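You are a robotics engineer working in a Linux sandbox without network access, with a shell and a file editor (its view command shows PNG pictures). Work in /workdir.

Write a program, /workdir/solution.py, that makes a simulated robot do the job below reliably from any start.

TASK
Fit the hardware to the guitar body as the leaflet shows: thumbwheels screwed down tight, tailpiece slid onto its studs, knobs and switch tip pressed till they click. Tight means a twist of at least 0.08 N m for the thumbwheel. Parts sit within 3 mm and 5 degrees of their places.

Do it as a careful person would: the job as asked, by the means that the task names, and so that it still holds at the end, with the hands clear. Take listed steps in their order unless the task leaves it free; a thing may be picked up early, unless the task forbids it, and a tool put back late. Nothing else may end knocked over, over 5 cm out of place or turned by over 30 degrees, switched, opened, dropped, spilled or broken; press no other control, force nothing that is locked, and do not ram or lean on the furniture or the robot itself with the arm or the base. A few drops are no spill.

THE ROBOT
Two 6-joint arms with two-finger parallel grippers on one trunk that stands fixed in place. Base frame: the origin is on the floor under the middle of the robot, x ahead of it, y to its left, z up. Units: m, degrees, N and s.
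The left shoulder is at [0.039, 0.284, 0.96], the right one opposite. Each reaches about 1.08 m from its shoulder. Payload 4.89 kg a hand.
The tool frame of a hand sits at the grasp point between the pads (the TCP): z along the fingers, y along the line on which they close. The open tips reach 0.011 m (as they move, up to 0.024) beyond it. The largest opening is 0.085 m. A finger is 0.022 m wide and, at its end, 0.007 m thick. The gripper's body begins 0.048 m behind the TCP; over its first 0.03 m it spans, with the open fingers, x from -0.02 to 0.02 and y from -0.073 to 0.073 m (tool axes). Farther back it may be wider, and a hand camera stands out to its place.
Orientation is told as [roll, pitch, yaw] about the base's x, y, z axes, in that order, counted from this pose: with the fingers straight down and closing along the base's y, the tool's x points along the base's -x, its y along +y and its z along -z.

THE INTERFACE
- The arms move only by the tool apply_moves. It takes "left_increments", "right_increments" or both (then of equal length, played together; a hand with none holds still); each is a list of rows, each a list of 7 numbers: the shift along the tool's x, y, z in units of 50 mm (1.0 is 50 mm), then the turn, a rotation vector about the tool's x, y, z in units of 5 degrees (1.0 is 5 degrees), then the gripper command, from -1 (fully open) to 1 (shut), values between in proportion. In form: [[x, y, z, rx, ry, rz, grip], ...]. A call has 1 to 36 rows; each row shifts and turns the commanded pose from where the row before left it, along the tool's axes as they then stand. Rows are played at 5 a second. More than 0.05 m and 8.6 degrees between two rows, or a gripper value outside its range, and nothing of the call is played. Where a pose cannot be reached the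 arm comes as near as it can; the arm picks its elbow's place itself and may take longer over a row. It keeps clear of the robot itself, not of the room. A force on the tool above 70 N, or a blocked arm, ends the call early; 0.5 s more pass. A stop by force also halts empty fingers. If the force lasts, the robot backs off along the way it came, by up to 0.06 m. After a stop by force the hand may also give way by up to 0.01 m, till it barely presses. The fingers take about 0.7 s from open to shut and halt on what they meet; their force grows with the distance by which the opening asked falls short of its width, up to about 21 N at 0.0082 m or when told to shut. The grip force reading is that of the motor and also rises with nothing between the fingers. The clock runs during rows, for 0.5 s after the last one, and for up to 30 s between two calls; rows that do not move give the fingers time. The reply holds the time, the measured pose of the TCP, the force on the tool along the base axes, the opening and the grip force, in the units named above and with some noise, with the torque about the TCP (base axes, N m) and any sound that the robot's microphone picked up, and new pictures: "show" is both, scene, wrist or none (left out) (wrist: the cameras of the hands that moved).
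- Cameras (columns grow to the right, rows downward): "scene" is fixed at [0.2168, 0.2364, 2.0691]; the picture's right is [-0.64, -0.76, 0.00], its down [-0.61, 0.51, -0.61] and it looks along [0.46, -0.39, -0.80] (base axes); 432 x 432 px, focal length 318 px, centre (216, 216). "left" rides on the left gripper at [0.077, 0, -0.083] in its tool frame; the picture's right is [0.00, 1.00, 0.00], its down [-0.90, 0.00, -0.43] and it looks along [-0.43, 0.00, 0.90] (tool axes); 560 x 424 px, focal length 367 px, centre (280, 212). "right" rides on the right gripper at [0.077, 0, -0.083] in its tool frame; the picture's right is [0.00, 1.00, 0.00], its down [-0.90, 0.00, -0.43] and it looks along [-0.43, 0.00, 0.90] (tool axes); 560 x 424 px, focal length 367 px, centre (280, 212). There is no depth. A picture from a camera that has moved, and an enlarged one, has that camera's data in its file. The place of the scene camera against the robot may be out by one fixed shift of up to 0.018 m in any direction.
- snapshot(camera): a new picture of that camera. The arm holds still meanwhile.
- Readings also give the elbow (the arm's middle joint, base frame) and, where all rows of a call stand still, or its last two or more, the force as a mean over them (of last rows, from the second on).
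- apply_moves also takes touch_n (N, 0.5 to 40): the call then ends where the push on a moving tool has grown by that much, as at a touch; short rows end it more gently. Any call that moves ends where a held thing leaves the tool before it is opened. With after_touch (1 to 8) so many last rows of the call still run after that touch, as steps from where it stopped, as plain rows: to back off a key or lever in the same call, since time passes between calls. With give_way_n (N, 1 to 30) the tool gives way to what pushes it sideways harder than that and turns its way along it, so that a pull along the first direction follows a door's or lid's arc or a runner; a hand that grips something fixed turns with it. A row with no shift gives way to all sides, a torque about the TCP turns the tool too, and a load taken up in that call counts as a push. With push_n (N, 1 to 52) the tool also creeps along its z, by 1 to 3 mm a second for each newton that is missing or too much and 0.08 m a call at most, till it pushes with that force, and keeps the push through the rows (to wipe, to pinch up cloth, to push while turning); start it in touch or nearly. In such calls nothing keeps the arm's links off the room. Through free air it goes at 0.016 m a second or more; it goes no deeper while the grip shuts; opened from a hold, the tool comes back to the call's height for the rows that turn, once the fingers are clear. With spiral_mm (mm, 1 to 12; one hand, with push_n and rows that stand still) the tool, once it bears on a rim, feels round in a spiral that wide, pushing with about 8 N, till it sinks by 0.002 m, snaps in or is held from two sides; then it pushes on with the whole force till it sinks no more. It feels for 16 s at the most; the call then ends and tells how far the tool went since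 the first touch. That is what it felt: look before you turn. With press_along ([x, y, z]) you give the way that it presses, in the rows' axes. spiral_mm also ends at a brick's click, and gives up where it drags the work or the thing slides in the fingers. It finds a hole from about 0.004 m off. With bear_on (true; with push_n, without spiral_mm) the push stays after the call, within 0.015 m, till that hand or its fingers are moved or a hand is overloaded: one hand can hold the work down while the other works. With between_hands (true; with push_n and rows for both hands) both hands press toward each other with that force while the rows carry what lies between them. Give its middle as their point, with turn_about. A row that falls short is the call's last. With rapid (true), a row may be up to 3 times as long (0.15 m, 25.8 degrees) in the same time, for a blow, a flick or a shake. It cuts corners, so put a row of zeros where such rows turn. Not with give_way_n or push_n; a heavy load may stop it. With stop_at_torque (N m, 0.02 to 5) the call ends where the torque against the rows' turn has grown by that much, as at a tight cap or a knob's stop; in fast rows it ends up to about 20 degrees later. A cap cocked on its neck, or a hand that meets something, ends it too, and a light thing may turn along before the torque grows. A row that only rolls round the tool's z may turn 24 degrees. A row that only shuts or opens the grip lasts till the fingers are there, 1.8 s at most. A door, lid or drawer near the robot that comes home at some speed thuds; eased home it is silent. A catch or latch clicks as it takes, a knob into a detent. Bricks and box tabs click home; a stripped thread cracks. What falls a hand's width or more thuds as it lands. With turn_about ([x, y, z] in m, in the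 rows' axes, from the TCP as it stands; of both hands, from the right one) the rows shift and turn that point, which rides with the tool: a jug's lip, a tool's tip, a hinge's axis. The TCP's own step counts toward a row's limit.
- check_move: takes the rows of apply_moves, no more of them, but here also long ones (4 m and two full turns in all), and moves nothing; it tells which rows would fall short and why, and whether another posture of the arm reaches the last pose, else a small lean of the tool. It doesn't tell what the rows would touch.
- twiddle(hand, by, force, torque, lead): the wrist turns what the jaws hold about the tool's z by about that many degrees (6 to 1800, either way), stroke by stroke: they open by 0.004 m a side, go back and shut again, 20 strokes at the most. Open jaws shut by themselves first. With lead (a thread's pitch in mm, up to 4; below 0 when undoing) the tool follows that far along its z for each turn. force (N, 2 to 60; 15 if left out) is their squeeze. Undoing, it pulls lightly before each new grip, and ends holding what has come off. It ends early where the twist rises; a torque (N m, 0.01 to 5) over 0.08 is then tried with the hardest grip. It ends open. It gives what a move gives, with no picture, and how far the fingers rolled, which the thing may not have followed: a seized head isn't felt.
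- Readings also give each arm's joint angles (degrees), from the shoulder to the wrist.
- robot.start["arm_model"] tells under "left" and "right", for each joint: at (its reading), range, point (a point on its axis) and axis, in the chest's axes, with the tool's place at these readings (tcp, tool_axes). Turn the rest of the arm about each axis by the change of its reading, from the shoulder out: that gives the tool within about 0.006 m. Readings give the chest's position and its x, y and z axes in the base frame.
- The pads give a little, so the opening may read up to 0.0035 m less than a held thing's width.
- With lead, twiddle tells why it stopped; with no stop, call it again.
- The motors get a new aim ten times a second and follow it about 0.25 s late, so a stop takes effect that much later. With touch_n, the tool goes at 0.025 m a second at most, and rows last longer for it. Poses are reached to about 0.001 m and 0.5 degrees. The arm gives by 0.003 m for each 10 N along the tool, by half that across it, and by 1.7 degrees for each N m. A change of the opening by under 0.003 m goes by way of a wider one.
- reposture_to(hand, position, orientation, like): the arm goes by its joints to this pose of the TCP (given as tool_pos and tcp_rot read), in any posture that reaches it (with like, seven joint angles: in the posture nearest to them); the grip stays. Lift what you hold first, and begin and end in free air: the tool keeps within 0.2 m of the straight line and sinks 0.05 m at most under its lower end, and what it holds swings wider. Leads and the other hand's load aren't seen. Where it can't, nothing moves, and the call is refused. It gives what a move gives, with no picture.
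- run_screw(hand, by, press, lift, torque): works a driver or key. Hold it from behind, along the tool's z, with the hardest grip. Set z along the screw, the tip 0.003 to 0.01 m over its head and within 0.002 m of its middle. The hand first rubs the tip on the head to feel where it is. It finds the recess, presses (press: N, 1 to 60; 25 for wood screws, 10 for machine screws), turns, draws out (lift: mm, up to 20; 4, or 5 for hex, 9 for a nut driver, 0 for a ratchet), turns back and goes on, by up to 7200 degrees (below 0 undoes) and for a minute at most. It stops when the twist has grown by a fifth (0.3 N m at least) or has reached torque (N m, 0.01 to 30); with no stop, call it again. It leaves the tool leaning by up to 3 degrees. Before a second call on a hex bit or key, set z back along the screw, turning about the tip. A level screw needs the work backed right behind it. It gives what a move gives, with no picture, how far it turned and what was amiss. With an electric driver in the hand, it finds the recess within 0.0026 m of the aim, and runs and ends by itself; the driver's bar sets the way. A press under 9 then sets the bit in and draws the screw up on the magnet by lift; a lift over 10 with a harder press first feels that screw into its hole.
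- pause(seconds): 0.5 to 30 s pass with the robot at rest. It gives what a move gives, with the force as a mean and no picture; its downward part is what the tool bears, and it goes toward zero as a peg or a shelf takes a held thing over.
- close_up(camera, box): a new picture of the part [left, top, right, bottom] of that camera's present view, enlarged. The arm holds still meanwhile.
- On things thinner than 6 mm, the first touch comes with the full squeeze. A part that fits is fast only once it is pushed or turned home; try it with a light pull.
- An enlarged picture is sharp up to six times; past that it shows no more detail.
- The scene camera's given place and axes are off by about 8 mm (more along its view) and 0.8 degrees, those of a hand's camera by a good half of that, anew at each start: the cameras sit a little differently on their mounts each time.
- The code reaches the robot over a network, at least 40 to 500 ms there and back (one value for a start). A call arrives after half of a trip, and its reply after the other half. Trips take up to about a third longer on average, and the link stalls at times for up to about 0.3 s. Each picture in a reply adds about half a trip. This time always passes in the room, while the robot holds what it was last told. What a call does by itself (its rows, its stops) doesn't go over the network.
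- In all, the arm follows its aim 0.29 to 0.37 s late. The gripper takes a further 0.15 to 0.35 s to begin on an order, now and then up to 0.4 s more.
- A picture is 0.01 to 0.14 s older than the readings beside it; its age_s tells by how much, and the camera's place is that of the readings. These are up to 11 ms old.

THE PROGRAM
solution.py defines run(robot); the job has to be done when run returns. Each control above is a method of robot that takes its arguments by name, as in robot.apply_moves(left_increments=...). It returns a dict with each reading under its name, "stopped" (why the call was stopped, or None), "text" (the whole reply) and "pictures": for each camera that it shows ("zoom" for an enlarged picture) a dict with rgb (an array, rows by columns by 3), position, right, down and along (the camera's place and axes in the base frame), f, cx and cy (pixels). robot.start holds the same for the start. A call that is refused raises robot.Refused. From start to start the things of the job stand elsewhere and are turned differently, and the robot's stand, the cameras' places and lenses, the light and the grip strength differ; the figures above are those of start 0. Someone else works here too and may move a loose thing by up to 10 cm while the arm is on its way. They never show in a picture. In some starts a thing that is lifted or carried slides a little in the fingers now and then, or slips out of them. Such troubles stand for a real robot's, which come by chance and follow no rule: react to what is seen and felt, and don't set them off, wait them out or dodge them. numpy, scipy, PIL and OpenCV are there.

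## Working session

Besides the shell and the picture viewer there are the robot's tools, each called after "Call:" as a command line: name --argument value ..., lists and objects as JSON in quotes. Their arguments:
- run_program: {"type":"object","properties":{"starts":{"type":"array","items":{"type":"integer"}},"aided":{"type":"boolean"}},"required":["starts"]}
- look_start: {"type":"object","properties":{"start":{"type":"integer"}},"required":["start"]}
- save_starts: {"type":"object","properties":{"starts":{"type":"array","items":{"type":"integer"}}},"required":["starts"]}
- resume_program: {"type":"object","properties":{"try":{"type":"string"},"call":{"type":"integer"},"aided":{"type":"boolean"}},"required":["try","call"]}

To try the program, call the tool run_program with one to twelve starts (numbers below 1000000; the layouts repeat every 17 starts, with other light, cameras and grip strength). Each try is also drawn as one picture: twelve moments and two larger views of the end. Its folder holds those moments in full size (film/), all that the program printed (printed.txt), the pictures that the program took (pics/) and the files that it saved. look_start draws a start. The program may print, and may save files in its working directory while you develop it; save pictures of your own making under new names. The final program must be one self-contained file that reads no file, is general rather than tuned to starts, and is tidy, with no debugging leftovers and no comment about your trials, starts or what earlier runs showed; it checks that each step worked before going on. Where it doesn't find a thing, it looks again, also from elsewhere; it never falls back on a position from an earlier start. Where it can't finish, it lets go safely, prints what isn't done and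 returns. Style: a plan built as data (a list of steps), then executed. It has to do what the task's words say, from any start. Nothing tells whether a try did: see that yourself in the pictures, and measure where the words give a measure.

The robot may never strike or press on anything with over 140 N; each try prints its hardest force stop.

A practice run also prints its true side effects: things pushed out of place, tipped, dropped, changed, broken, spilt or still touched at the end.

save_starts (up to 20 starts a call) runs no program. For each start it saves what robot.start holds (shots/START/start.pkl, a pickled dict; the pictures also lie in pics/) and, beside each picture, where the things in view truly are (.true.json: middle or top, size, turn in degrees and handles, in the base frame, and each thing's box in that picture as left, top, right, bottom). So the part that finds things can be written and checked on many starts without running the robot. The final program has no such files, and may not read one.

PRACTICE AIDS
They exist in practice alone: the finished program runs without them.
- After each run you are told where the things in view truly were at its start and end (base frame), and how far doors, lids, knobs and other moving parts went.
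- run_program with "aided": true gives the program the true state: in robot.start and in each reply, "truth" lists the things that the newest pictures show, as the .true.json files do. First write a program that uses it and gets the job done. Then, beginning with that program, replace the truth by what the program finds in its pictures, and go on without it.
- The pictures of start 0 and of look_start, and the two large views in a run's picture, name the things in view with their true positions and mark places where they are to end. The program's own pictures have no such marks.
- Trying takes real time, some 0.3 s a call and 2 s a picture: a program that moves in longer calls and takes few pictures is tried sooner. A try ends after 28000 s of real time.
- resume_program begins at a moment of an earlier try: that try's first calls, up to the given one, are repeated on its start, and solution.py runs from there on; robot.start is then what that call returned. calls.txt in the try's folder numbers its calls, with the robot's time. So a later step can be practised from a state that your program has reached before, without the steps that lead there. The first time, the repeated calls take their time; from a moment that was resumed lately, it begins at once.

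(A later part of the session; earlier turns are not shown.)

```bash
cd /workdir; ls; wc -l src/*; cat w/build.sh; cat w/dev.py; cat w/dev2.py
```

```text
__pycache__
pics
runs
shots
solution.py
src
start0
w
  154 src/a_geometry.py
  147 src/b_models.py
  160 src/c_fit.py
  262 src/d_search.py
  132 src/e_arm.py
  128 src/f_plan.py
  221 src/g_bench.py
  333 src/h_handling.py
  254 src/i_job.py
 1791 total
#!/bin/bash
# usage: build.sh [extra files]; "final" builds without hooks
cd /workdir
if [ "$1" = final ]; then cat src/*.py > solution.py; else cat src/*.py w/dev.py w/dev2.py "$@" > solution.py; fi
python -m py_compile solution.py && wc -l solution.py


# ---- development hooks
import pickle as _pk, time as _tm, os as _os, sys as _sys
np.set_printoptions(precision=2,suppress=True,linewidth=200)
_PICS=[]; _N=[0]
class _Spy:
    def __init__(s,robot): s._r=robot; s.start=robot.start; s.Refused=robot.Refused; s.last=dict(robot.start); s.log=open('spy.txt','w')
    def __getattr__(s,name):
        f=getattr(s._r,name)
        def call(**kw):
            r=f(**kw); _N[0]+=1
            if 'left_tool_pos' in r: s.last=r
            if 'truth' in r: s.truth=r['truth']
            who=_sys._getframe(1); names=[]
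            while who and len(names)<5: names+=[who.f_code.co_name]*(who.f_code.co_name not in('_w','<listcomp>')); who=who.f_back
            line='#%d %s %s '%(_N[0],r.get('clock'),'<'.join(names[1:4]))
            if name=='apply_moves':
                for side in('left','right'):
                    if side+'_increments' in kw:
                        line+='%s n%d %s %s F%s T%s w%.1f '%(side[0],len(kw[side+'_increments']),(np.array(r[side+'_tool_pos'])*1e3).round(1),r[side+'_tcp_rot'],r[side+'_contact_force'],r[side+'_wrist_torque'],r[side+'_width']*1e3)
                line+=str({k:(np.round(v,3).tolist() if k!='give' else v) for k,v in kw.items() if 'incre' not in k} or '')
                line+=' | '+' / '.join(l for l in r['text'].split('\n') if not (l.startswith(('left_','right_','clock','chest')) or 'joints allow' in l))
            else: line+=name+' '+str(kw.get('camera',''))
            for cam,p in r.get('pictures',{}).items():
                side=kw.get('camera',cam); d=dict(p,side=side,call=_N[0],name='<'.join(names[1:4]),truth=r.get('truth'))
                if side!='scene': d.update({k:s.last[side+'_'+k] for k in('tool_pos','tcp_rot','width')})
                d['rgb']=cv2.imencode('.png',d['rgb'])[1]; _PICS.append(d); line+=' pic%d'%(len(_PICS)-1)
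            s.log.write(line+'\n'); s.log.flush()
            return r
        return call
def _note(*a):
    _SPY.log.write('    >> '+' '.join(str(x) for x in a)+'\n'); _SPY.log.flush()
def _show(T): return '%s r%s'%((T[:3,3]*1e3).round(1),np.degrees(rotvec(T)).round(1))
_run=run
def run(robot):
    global _SPY
    _SPY=_Spy(robot); t0=_tm.time(); c0=_tm.process_time()
    try: _run(_SPY)
    finally:
        _pk.dump(_PICS,open('pics.pkl','wb')); print('real %.0f cpu %.0f sim %s pics %d'%(_tm.time()-t0,_tm.process_time()-c0,_SPY.last['clock'],len(_PICS)))


def _wrap(name,after,owner=None):
    f=getattr(owner,name) if owner else globals()[name]
    def _w(*a,**k):
        try: r=f(*a,**k)
        except Trouble as e: _note(name,'TROUBLE',e); raise
        after(r,*a,**k); return r
    if owner: setattr(owner,name,_w)
    else: globals()[name]=_w
_B=[None]; _STATE=[]
def _g(p): return _show(inv(_B[0].guitar)@p)+' tilt%.0f'%angle(p[:3,2],Z)
_bi=Bench.__init__
def _init(s,*a): _bi(s,*a); _B[0]=s
Bench.__init__=_init
def _caller(n=2): return _sys._getframe(n+1).f_code.co_name
_wrap('find_guitar',lambda r,*a:_note('find_guitar',_show(r[0]),'%.2f'%r[1]))
_wrap('calibrate',lambda r,b,*a:_note('calibrate',r,_show(b.guitar),[_show(x.camera.mount) for x in b.arms]),Bench)
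_wrap('sites',lambda r,*a:_note('sites',[[(apply(inv(_B[0].guitar),p[:3,3])[:2]*1e3).round().tolist() for p in l] for l in r]))
_wrap('best_pose',lambda r,v,k,g,o:_note('  best',k.name,len(v),_g(r[0]),'e%.0f m%.2f a%.2f'%(r[1],r[2],_agreement(v,k.shape,r[0],o))))
_agreement=agreement
def agreement(v,s,p,o=()):
    r=_agreement(v,s,p,o); c=_sys._getframe(1).f_code.co_name
    if c in('pick_up','calibrate'): _note('  agreement',c,'%.2f'%r,_g(p))
    return r
_wrap('make_out',lambda r,b,site,*a:_note('MAKE_OUT',(apply(inv(b.guitar),site[:3,3])*1e3).round(),r and (r.kind.name,_g(r.pose),'bright %.2f sd %.2f warm %.2f'%(r.colours.mean(),r.colours.mean(1).std(),np.median(r.colours[:,0]-r.colours[:,2])))),Bench)
_wrap('review',lambda r,b,p:_note('REVIEW',p.kind.name,_g(p.pose),'fast',p.fast),Bench)
_wrap('sight_load',lambda r,a,k,p:_note('  sight',k.name,((r[0]-p)[:3,3]*1e3).round(1),np.degrees(rotvec(r[0]@inv(p))).round(1),'a%.2f'%r[1]))
_wrap('descend',lambda r,a,g,f:_note('  descend',(-short_of(a,g)*1e3).round(1)))
_pu=pick_up
def pick_up(b,a,p,G):
    _note('PICK',p.kind.name,a.side,_g(p.pose),'cost %.1f cant %d lean %.0f open %.0f'%(G.cost,G.cant,angle((p.pose@G.tool)[:3,2],-Z),(G.opening-G.width)*500),'tip',(G.tip*1e3).round(1)); return _pu(b,a,p,G)
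_adv=advance
def advance(b,steps):
    _note('=====',steps[0].name)
    _STATE.append(dict(call=_N[0]+_BASE[0],guitar=b.guitar,surveys=b.surveys,n=len(steps),cams=[(a.camera.mount,a.camera.tint) for a in b.arms],asked=[a.asked for a in b.arms],parts=[dict(vars(p),kind=p.kind.name) for p in b.parts]))
    _note('state',len(_STATE)-1,'call',_STATE[-1]['call']); _pk.dump(_STATE,open('state.pkl','wb'))
    try: return _adv(b,steps)
    except Trouble as e: _note('TROUBLE',e); raise
_BASE=[0]
```

```bash
cd /workdir; cat src/a_*.py src/b_*.py src/c_*.py
```

```text
"""Fit the hardware to the guitar body in the order that the leaflet shows.

Every thing is found by fitting a model of its edges to pictures from the hand
cameras.  A part is gripped, turned upright and regripped where needed, brought
to its place, put in by feel, and checked by eye before the next step begins.

Lengths are in metres; the outlines of things are given in millimetres.
A pose is a 4 x 4 matrix in the base frame.
"""
from contextlib import suppress
from dataclasses import dataclass, field
from functools import lru_cache
from itertools import permutations, product, zip_longest

import cv2
import numpy as np
from numpy.lib.stride_tricks import sliding_window_view
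from scipy.spatial import ConvexHull, cKDTree
from scipy.spatial.transform import Rotation

MM = 1e-3
X, Y, Z = np.eye(3)
inv = np.linalg.inv
norm = np.linalg.norm


class Trouble(Exception):
    """A step did not go as it should."""


# ---------------------------------------------------------------- geometry

def unit(v):
    v = np.asarray(v, float)
    return v / np.maximum(norm(v, axis=-1, keepdims=True), 1e-12)


def dot(a, b):
    return (a * b).sum(-1)


def angle(a, b):
    return np.degrees(np.arccos(np.clip(dot(unit(a), unit(b)), -1, 1)))


def frame(axes=np.eye(3), origin=(0, 0, 0)):
    pose = np.eye(4)
    pose[:3, :3], pose[:3, 3] = axes, origin
    return pose


def shift(*origin):
    return frame(origin=np.ravel(origin))


def twist(motion):
    """The pose that turns by motion[:3] (a rotation vector) and shifts by motion[3:]."""
    return frame(cv2.Rodrigues(np.array(motion[:3], float))[0], motion[3:])


def turn(axis, degrees):
    return twist([*unit(axis) * np.radians(degrees), 0, 0, 0])


def turn_about(point, axis, degrees):
    return shift(point) @ turn(axis, degrees) @ shift(-point)


def rotvec(pose):
    return Rotation.from_matrix(pose[..., :3, :3]).as_rotvec()


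def apply(pose, points):
    """Points moved by a pose, or by each of a stack of poses."""
    moved = np.atleast_2d(points) @ pose[..., :3, :3].swapaxes(-1, -2) + pose[..., None, :3, 3]
    return moved[..., 0, :] if np.ndim(points) == 1 else moved


def ring(radius, z, x=0, y=0, count=32):
    a = np.arange(count) * 2 * np.pi / count
    return np.c_[x + radius * np.cos(a), y + radius * np.sin(a), np.full(count, z)]


def rect(width, length, z, x=0, y=0):
    return np.array([[x + a * width / 2, y + b * length / 2, z] for a, b in ((1, 1), (-1, 1), (-1, -1), (1, -1))])


def box(width, length, bottom, top, x=0, y=0):
    return np.vstack([rect(width, length, z, x, y) for z in (bottom, top)])


def lathe(profile, x=0, y=0, count=32):
    return np.vstack([ring(radius, z, x, y, count) for radius, z in profile])


def prism(outline, bottom, top):
    return np.array([[x, y, z] for z in (bottom, top) for x, y in outline], float)


def lattice(xs, ys, zs):
    return np.array(list(product(xs, ys, zs)), float)


class Shape:
    """Convex solids and flat markings, kept as points along their edges.

    A point of a long straight edge tells less about the shape: its salience is lower.
    Where the solids are only pieces of a seamless whole, the marks are its only edges."""

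    def __init__(self, solids=(), marks=(), spacing=1.5, seamless=False):
        self.solids, self.planes, edges = [s * MM for s in solids], [], []
        for k, corners in enumerate(solids):
            hull = ConvexHull(corners)
            normals = hull.equations[:, :3]
            self.planes.append(np.unique(hull.equations.round(5), axis=0) * [1, 1, 1, MM])
            for i, neighbours in enumerate(hull.neighbors):
                for opposite, j in enumerate(neighbours):
                    bend = normals[i] @ normals[j]
                    if j > i and bend < 0.9995 and not seamless:
                        a, b = corners[np.delete(hull.simplices[i], opposite)]
                        edges.append((a, b, normals[i], normals[j], bend > 0.9, k))
        for line in marks:
            facing = unit(np.cross(line[1] - line[0], line[2] - line[1]))
            edges += [(a, b, facing, facing, False, -1) for a, b in zip(line, np.roll(line, -1, 0))]
        rows = []
        for a, b, first, second, smooth, owner in edges:
            count = max(1, round(norm(b - a) / spacing))
            rows += [np.r_[(a + (b - a) * (i + 0.5) / count) * MM, unit(b - a), first, second,
                           smooth, owner, norm(b - a) / count, norm(b - a)] for i in range(count)]
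        rows = np.array(rows)
        self.points, self.tangents, self.first, self.second = np.split(rows[:, :12], 4, 1)
        self.smooth, self.owner, self.length = rows[:, 12] > 0, rows[:, 13], rows[:, 14]
        self.salience = np.minimum(2 / np.sqrt(rows[:, 15]), 1)
        self.corners = np.vstack([*solids, *marks]) * MM

    def hides(self, points, eye, owner=None, grow=0.0):
        """Which of the points lie behind a solid, as seen from the eye."""
        hidden = np.zeros(len(points), bool)
        for k, planes in enumerate(self.planes):
            near = points @ planes[:, :3].T + planes[:, 3] - grow
            far = planes[:, :3] @ eye + planes[:, 3] - grow
            with np.errstate(divide="ignore", invalid="ignore"):
                crossing = near / (near - far)
            enter = np.where(near > 0, np.where(far < near, crossing, np.inf), 0).max(1)
            leave = np.where((far > 0) & (far > near), crossing, 1).min(1)
            hidden |= (enter < leave) if owner is None else (enter < leave) & (owner != k)
        return hidden

    def visible(self, eye):
        """The indices of the edge points that show; a smooth edge shows only as an outline."""
        sight = unit(eye - self.points)
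        a, b = dot(sight, self.first) > 0, dot(sight, self.second) > 0
        i = np.flatnonzero(np.where(self.smooth, a != b, a | b))
        return i[~self.hides(self.points[i] + sight[i] * 0.3 * MM, eye, self.owner[i], -0.1 * MM)]


# ------------------------------------------------------------------ models
# The guitar's frame: origin on its top in the middle cavity, x toward the neck.

POSTS = ((-110, -37), (-110, 37))
STUDS = ((-160, -41), (-160, 41))
POTS = ((-127, -105), (-192, -98))
SWITCH = (68, 90)
CAVITIES = (-48, 0, 48)
HOLLOW_Z, BOARD_Z, TABLE_Z, TABLE_FRONT = -14, -42, -56, -264
FLANKS = ([(-267, -44), (-262, -75), (-248, -112), (-235, -127), (-217, -140), (-192, -150), (-165, -153), (-140, -151),
           (-117, -145), (-96, -135), (-60, -110), (-38, -104), (8, -121), (40, -127), (72, -127), (97, -121),
           (112, -112), (124, -99), (139, -75), (146, -55), (147, -44)],
          [(-266, 44), (-261, 72), (-252, 103), (-237, 125), (-210, 145), (-182, 153), (-158, 154), (-140, 152),
           (-121, 146), (-96, 135), (-60, 113), (-35, 104), (16, 120), (58, 128), (84, 128), (108, 121),
           (124, 111), (135, 100), (148, 78), (152, 60), (150, 44)])


def guitar_fittings():
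    solids = []
    for x, y in POSTS:
        solids += [lathe(p, x, y, 24) for p in ([(5.9, 0), (5.9, 3.8)], [(2.8, 3.8), (2.8, 20.7), (1.8, 21.7)])]
    for x, y in STUDS:
        solids += [lathe(p, x, y, 24) for p in ([(7, 0), (7, 1.9), (6, 2.9)], [(3, 2.9), (3, 10.8)],
                                                [(6.3, 10.8), (6.3, 12.8), (5.8, 13.3)])]
    solids += [lathe([(2.9, 3.1), (2.9, 13.5), (1.7, 14.7)], x, y, 24) for x, y in POTS]
    solids += [lathe(p, *SWITCH, 24) for p in ([(16.1, 0), (16.1, 1.2)], [(5.5, 1.2), (5.5, 7.1)],
                                               [(2, 7.1), (2, 16.4), (1, 17.4)])]
    return Shape(solids, [rect(31.6, 87.6, 0, x) for x in CAVITIES], 2)


def guitar_body():
    """The body, in convex pieces that leave the cavities and the neck's pocket hollow."""
    solids = [box(212, 89, BOARD_Z, HOLLOW_Z, 42), *(box(68, 17, BOARD_Z, 0, 114, y) for y in (-36.5, 36.5))]
    solids += [box(b - a, 89, BOARD_Z, 0, (a + b) / 2) for a, b in ((-267, -63.8), (-32.2, -15.8), (15.8, 32.2), (63.8, 80))]
    for flank, piece in product(FLANKS, (slice(0, 11), slice(10, 12), slice(11, None))):
        outline = flank[piece]
        solids.append(prism([*outline, (outline[0][0] - 0.2, flank[0][1]), (outline[-1][0], flank[0][1])], BOARD_Z, 0))
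    rim = prism([*FLANKS[0], *FLANKS[1][::-1]], BOARD_Z, 0).reshape(2, -1, 3)
    hollows = [rect(31.4, 87.4, HOLLOW_Z, x) for x in CAVITIES] + [rect(67.5, 55.6, z, 114) for z in (HOLLOW_Z, 0)]
    return Shape(solids, [*rim, *hollows], 4, seamless=True)


def kit_board():
    rests = [box(8, 38, BOARD_Z, BOARD_Z + 7, x, -6) for x in (223, 273)]
    pegs = [lathe([(6, BOARD_Z), (6, BOARD_Z + 8)], x, -180, 16) for x in (213, 283)]
    return Shape([box(789, 372, TABLE_Z, BOARD_Z, -52, -28.5), *rests, *pegs], [rect(782, 365, BOARD_Z, -52, -28.5)], 4)


FITTINGS, BODY, BOARD = guitar_fittings(), guitar_body(), kit_board()
TABLE = Shape(marks=[rect(1600, 1000, TABLE_Z, -50, TABLE_FRONT + 500)], spacing=20)
LEAFLET = Shape([np.vstack([rect(640, 170, TABLE_Z, -70, 250), rect(640, 60, 215, -70, 305)])], spacing=50)


class Kind:
    """A sort of part.  Its origin is the middle of the block that the fingers may hold;
    z is up and y is its length.  yaws are the turns about z that leave it the same;
    enough is the evidence that it takes to believe that one is there."""

    def __init__(self, name, block, solids, marks, yaws):
        down = np.array([0, 0, block[2] / 2])
        self.shape = Shape([s - down for s in solids], [m - down for m in marks], 1.5 if block[1] > 30 else 1)
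        self.name, self.half, self.yaws = name, np.array(block) * MM / 2, yaws
        self.round = len(yaws) > 2
        self.radius = norm(self.shape.corners, axis=1).max()
        self.enough = 22 if self.round else 40


def tailpiece_solids():
    solids = [np.vstack([rect(13.3, 59, 0), box(16.8, 62.4, 1.7, 13.3), rect(13.4, 59, 15)])]
    for end in (-1, 1):
        for outline in ([(-8.8, 31), (-8.8, 52), (-3.6, 52), (-3.6, 31)],
                        [(-3.6, 52), (8.8, 52), (8.8, 46.7), (5, 44.6), (-3.6, 44.6)],
                        [(-3.6, 31), (8.8, 31), (8.8, 35.3), (5, 37.4), (-3.6, 37.4)]):
            solids.append(prism([(x, end * y) for x, y in outline], 2.2, 7.5))
    return solids


STRINGS = np.arange(-25, 26, 10)
ANY_YAW = tuple(range(0, 360, 15))
WHEEL = Kind("thumbwheel", (21, 21, 7), [lathe([(10.6, 0), (10.6, 7)])], [ring(3.4, 7), ring(3.4, 0)[::-1]], ANY_YAW)
BRIDGE = Kind("bridge", (14.8, 88, 10),
              [box(14.6, 91.6, 0, 10)]
              + [np.array([(x, y + end, z) for end in (-3.9, 3.9) for x, z in ((-3.8, 10), (3.8, 10), (0, 13.1))])
                 for y in STRINGS],
              [r for y in (-37, 37) for r in (ring(3.7, 10, 0, y, 20), ring(3.7, 0, 0, y, 20)[::-1])], (0, 180))
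TAILPIECE = Kind("tailpiece", (18, 62, 15), tailpiece_solids(),
                 [apply(turn(Y, -90), ring(1.85, 8.4, 6.2, y, 10)) for y in STRINGS], (0,))
PICKUP = Kind("pickup", (30, 82, 26), [np.vstack([box(28.9, 84.9, 0.8, 24.9), rect(25.6, 81.6, 26.3)])],
              [ring(2.6, 26.3, 0, y, 12) for y in STRINGS], (0, 180))
KNOB = Kind("knob", (21, 21, 19.3), [lathe([(10.5, 0), (10.5, 17.7), (8.4, 19.3)])], [ring(4.2, 0)[::-1]], ANY_YAW)
TIP = Kind("switch tip", (12, 12, 18), [lathe([(6, 0), (6, 16.2), (4, 18)])], [ring(3, 0)[::-1]], ANY_YAW)


# -------------------------------------------------------------------- hand

CAMERA = np.array([0.077, 0, -0.083])
SIGHT = unit([-0.43, 0, 0.9])
WIDE = 0.085


def tip_depth(opening):
    """How far the fingertips reach beyond the TCP."""
    return np.interp(opening / MM, (21, 30, 50, 70, 85), (24, 23.5, 21, 16.5, 11)) * MM


def in_pad(x, z, inset=0.0):
    """Whether points, given across the finger and from its tip, lie on the rounded pad."""
    return np.hypot(np.maximum(np.abs(x) - 6 * MM, 0), np.maximum(z + 5 * MM, 0)) <= 5.05 * MM - inset


PAD = lattice(np.arange(-11, 11.1, 0.5), [0], np.arange(-37, 0.1, 0.5)) * MM
PAD = PAD[in_pad(PAD[:, 0], PAD[:, 2])]


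@lru_cache(None)
def finger_points(opening, held):
    """Points on the ends of both fingers, all the way from an opening to the width held (mm)."""
    outline = [(0, 0), (3, 0), (6, 0), (8.5, -0.7), (10.3, -2.5)] + [(11, -z) for z in range(5, 38, 4)]
    pad = [(side * x, y, z) for x, z in outline for side in (1, -1)
           for y in np.linspace(held / 2, opening / 2 + 7, 5)]
    back = lattice((-8, -3, 3, 8), [opening / 2 + 12.5], range(-39, -6, 4))
    one = np.vstack([pad, back]) * MM + tip_depth(held * MM) * Z
    return np.vstack([one, one * [1, -1, 1]])


@lru_cache(None)
def hand_points(opening):
    """Points on the rest of the hand and the wrist, at an opening (mm)."""
    y, tip = opening / 2, tip_depth(opening * MM) / MM
    link = [(y - 2, tip - 38), (y + 16, tip - 38), (y + 32, tip - 47), (y / 2 + 57, tip - 72), (69, tip - 98)]
    points = [(x, side * y, z) for y, z in link for x in (-17, -6, 6, 17) for side in (1, -1)]
    points = np.vstack([points, lattice((-20, 0, 20), range(-30, 31, 15), [-48]),
                        lathe([(40, z) for z in range(-290, -100, 17)], count=16),
                        lattice((-56, -43), (-18, -6, 6, 18), (-124, -105, -86)),
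                        [(x, y, z) for x, z in ((53, -115), (68, -97), (82, -91), (95, -85), (105, -108))
                         for y in (-16, -5, 5, 16)]])
    return points * MM


def hand_outlines(opening):
    """The convex pieces of the fingers, which hide things from the hand's own camera."""
    y, tip = opening / MM / 2, tip_depth(opening) / MM
    pieces = [lattice((-11, 11), (y, y + 7), (tip, tip - 38)), lattice((-8, 8), (y + 7, y + 13), (tip - 7, tip - 40)),
              np.vstack([lattice((-17, 17), (y - 3, y + 17), [tip - 38]), lattice((-17, 17), (y - 3, y + 33), (tip - 47, -65))])]
    return [piece * [1, side, 1] * MM for piece in pieces for side in (1, -1)]


# ----------------------------------------------------------------- fitting

def structure(image):
    """The products of an image's slopes, summed over its colours."""
    gx, gy = (cv2.Sobel(image, -1, *order, scale=0.15) for order in ((1, 0), (0, 1)))
    return np.dstack([dot(gx, gx), dot(gx, gy), dot(gy, gy)])


class View:
    """A picture and the camera that took it."""

    def __init__(self, picture, camera, tool=None, opening=WIDE):
        self.rgb, self.focal, self.camera, self.tool = picture["rgb"], picture["f"], camera, tool
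        self.centre = np.array([picture["cx"], picture["cy"]]) - 0.5
        u, _, v = np.linalg.svd(np.transpose([picture[k] for k in ("right", "down", "along")]))
        self.given = frame(u @ v, picture["position"] if tool is None else apply(tool, CAMERA))
        self.free = np.ones(self.rgb.shape[:2], np.uint8)
        if tool is not None:
            for piece in hand_outlines(opening):
                cv2.fillConvexPoly(self.free, self.outline(apply(tool, piece)), 0)
            self.free = cv2.erode(self.free, np.ones((5, 5)), iterations=1 if camera.calibrated else 10)
        self.log = np.log(cv2.GaussianBlur(self.rgb.astype(np.float32), (0, 0), 1.2) + 15)
        self.tensor = structure(self.log) * self.free[..., None]

    @property
    def pose(self):
        return self.given @ self.camera.mount

    @property
    def eye(self):
        return self.pose[:3, 3]

    def project(self, points):
        local = apply(inv(self.pose), points)
        return local[..., :2] / np.maximum(local[..., 2:], MM) * self.focal + self.centre

    def outline(self, points):
        """The corners of the part of the picture that these points span."""
        return cv2.convexHull(self.project(points).clip(-1e4, 1e4).round().astype(np.int32))

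    def sample(self, image, pixels):
        """The image's values at these pixels (rows by columns by 2); zero outside."""
        return cv2.remap(image, pixels.astype(np.float32), None, cv2.INTER_LINEAR)

    def shows(self, points):
        return self.sample(self.free, self.project(points)[None])[0] > 0


@dataclass
class Camera:
    """What has been learnt of a camera: how it sits on its mount, and its colour cast."""
    mount: np.ndarray = field(default_factory=frame)
    calibrated: bool = False
    tint: np.ndarray = 0.0


class Edges:
    """The edges that a picture has across each visible point of a shape's edges."""

    def __init__(self, view, shape, pose, reach, others=()):
        self.local = inv(view.pose) @ pose
        i = shape.visible(inv(self.local)[:3, 3])
        if len(i):
            i = i[view.shows(apply(pose, shape.points[i]))]
        for other, at in others:
            i = i[~other.hides(apply(inv(at) @ pose, shape.points[i]), apply(inv(at), view.eye), grow=-0.3 * MM)]
        self.found = len(i) > 2
        if not self.found:
            return
        self.points = points = apply(self.local, shape.points[i])
        tangents = shape.tangents[i] @ self.local[:3, :3].T
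        flat = points[:, :2] / points[:, 2:]
        along = tangents[:, :2] - flat * tangents[:, 2:]
        across = unit(along[:, ::-1] * [1, -1])
        self.weight = norm(along, axis=1) * shape.length[i] * shape.salience[i]
        self.normals = np.c_[across, -dot(across, flat)]
        self.pixel = np.median(points[:, 2]) / view.focal
        span = int(reach / self.pixel) + 4
        steps = np.arange(-span, span + 1)
        pixels = (flat * view.focal + view.centre)[:, None] + steps[:, None] * across[:, None]
        xx, xy, yy = np.moveaxis(view.sample(view.tensor, pixels), -1, 0)
        a, b = across[:, :1], across[:, 1:]
        energy = np.maximum(xx * a * a + 2 * xy * a * b + yy * b * b, 0)
        askew = np.maximum(xx + yy - energy, 0)
        slope = np.sqrt(energy)
        before, here, after = slope[:, :-2], slope[:, 1:-1], slope[:, 2:]
        peak = (here > before) & (here >= after)
        fraction = np.where(peak, 0.5 * (before - after) / np.minimum(before - 2 * here + after, -1e-9), 0)
        self.strength = peak * (np.maximum(energy - 6 * askew, 0) / (energy + 0.03 ** 2))[:, 1:-1]
        self.offsets = (steps[1:-1] + fraction) * points[:, 2:] / view.focal

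    def rates(self, axes):
        """How the points move across their edges as the shape turns and shifts in these axes (camera frame)."""
        normals, arms = self.normals @ axes[:3, :3], (self.points - axes[:3, 3]) @ axes[:3, :3]
        return np.c_[np.cross(arms, normals), normals]

    def matches(self, moved, blur):
        variance = blur ** 2 + (0.4 * self.pixel) ** 2
        return self.strength * np.exp(-(self.offsets - moved) ** 2 / (2 * variance)), variance


def align(terms, blur):
    """The motion that brings the model's edges onto the pictures'.  terms: (edges, rates)."""
    size = terms[0][1].shape[1]
    motion = np.zeros(size)
    for spread in (1, 1, 1, 0.7, 0.7, 0.7):
        stiffness, pull = np.eye(size) * 1e3, np.zeros(size)
        for edges, rates in terms:
            match, variance = edges.matches((rates @ motion)[:, None], blur * spread)
            weighted = rates.T * (edges.weight / (match.sum(1) + 0.25) / variance)
            stiffness += (weighted * match.sum(1)) @ rates
            pull += weighted @ dot(match, edges.offsets)
        motion = np.linalg.solve(stiffness, pull)
    return motion


FREE, LEVEL, FLAT, SLIDE = [0, 1, 2, 3, 4, 5], [2, 3, 4, 5], [2, 3, 4], [1, 3, 5]


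def fit(views, shape, pose, blurs=(2, 1, 0.5, 0.3), free=FREE, axes=np.eye(3), calibrate=False, others=()):
    """Refine a pose.  free lists which of the turns about and shifts along the axes may change;
    with calibrate, the mounts of the cameras are refined too."""
    cameras = list({id(v.camera): v.camera for v in views}.values()) if calibrate else []
    for blur in np.array(blurs) * MM:
        pivot, terms = frame(axes, pose[:3, 3]), []
        for view in views:
            edges = Edges(view, shape, pose, 3 * blur, others)
            if edges.found:
                mounts = [-edges.rates(frame()) * (camera is view.camera) for camera in cameras]
                terms.append((edges, np.hstack([edges.rates(inv(view.pose) @ pivot)[:, free], *mounts])))
        if not terms:
            break
        motion, step = align(terms, blur), np.zeros(6)
        step[free] = motion[:len(free)]
        pose = pivot @ twist(step) @ inv(pivot) @ pose
        for camera, change in zip(cameras, motion[len(free):].reshape(-1, 6)):
            camera.mount = camera.mount @ twist(change)
    return pose


def tally(views, shape, pose, others=(), blur=0.5):
    """How much of the shape's visible edges the pictures bear out, and how much is visible."""
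    sums = np.zeros(2)
    for view in views:
        edges = Edges(view, shape, pose, 3 * blur * MM, others)
        if edges.found:
            sums += edges.matches(0, blur * MM)[0].max(1) @ edges.weight, edges.weight.sum()
    return sums


def agreement(views, shape, pose, others=()):
    met, visible = tally(views, shape, pose, others)
    return met / max(visible, 1e-9)


def evidence(views, shape, pose, others=()):
    """How much more of the pictures a pose explains than chance would."""
    return tally(views, shape, pose, others) @ (1, -0.22) / len(views)
```

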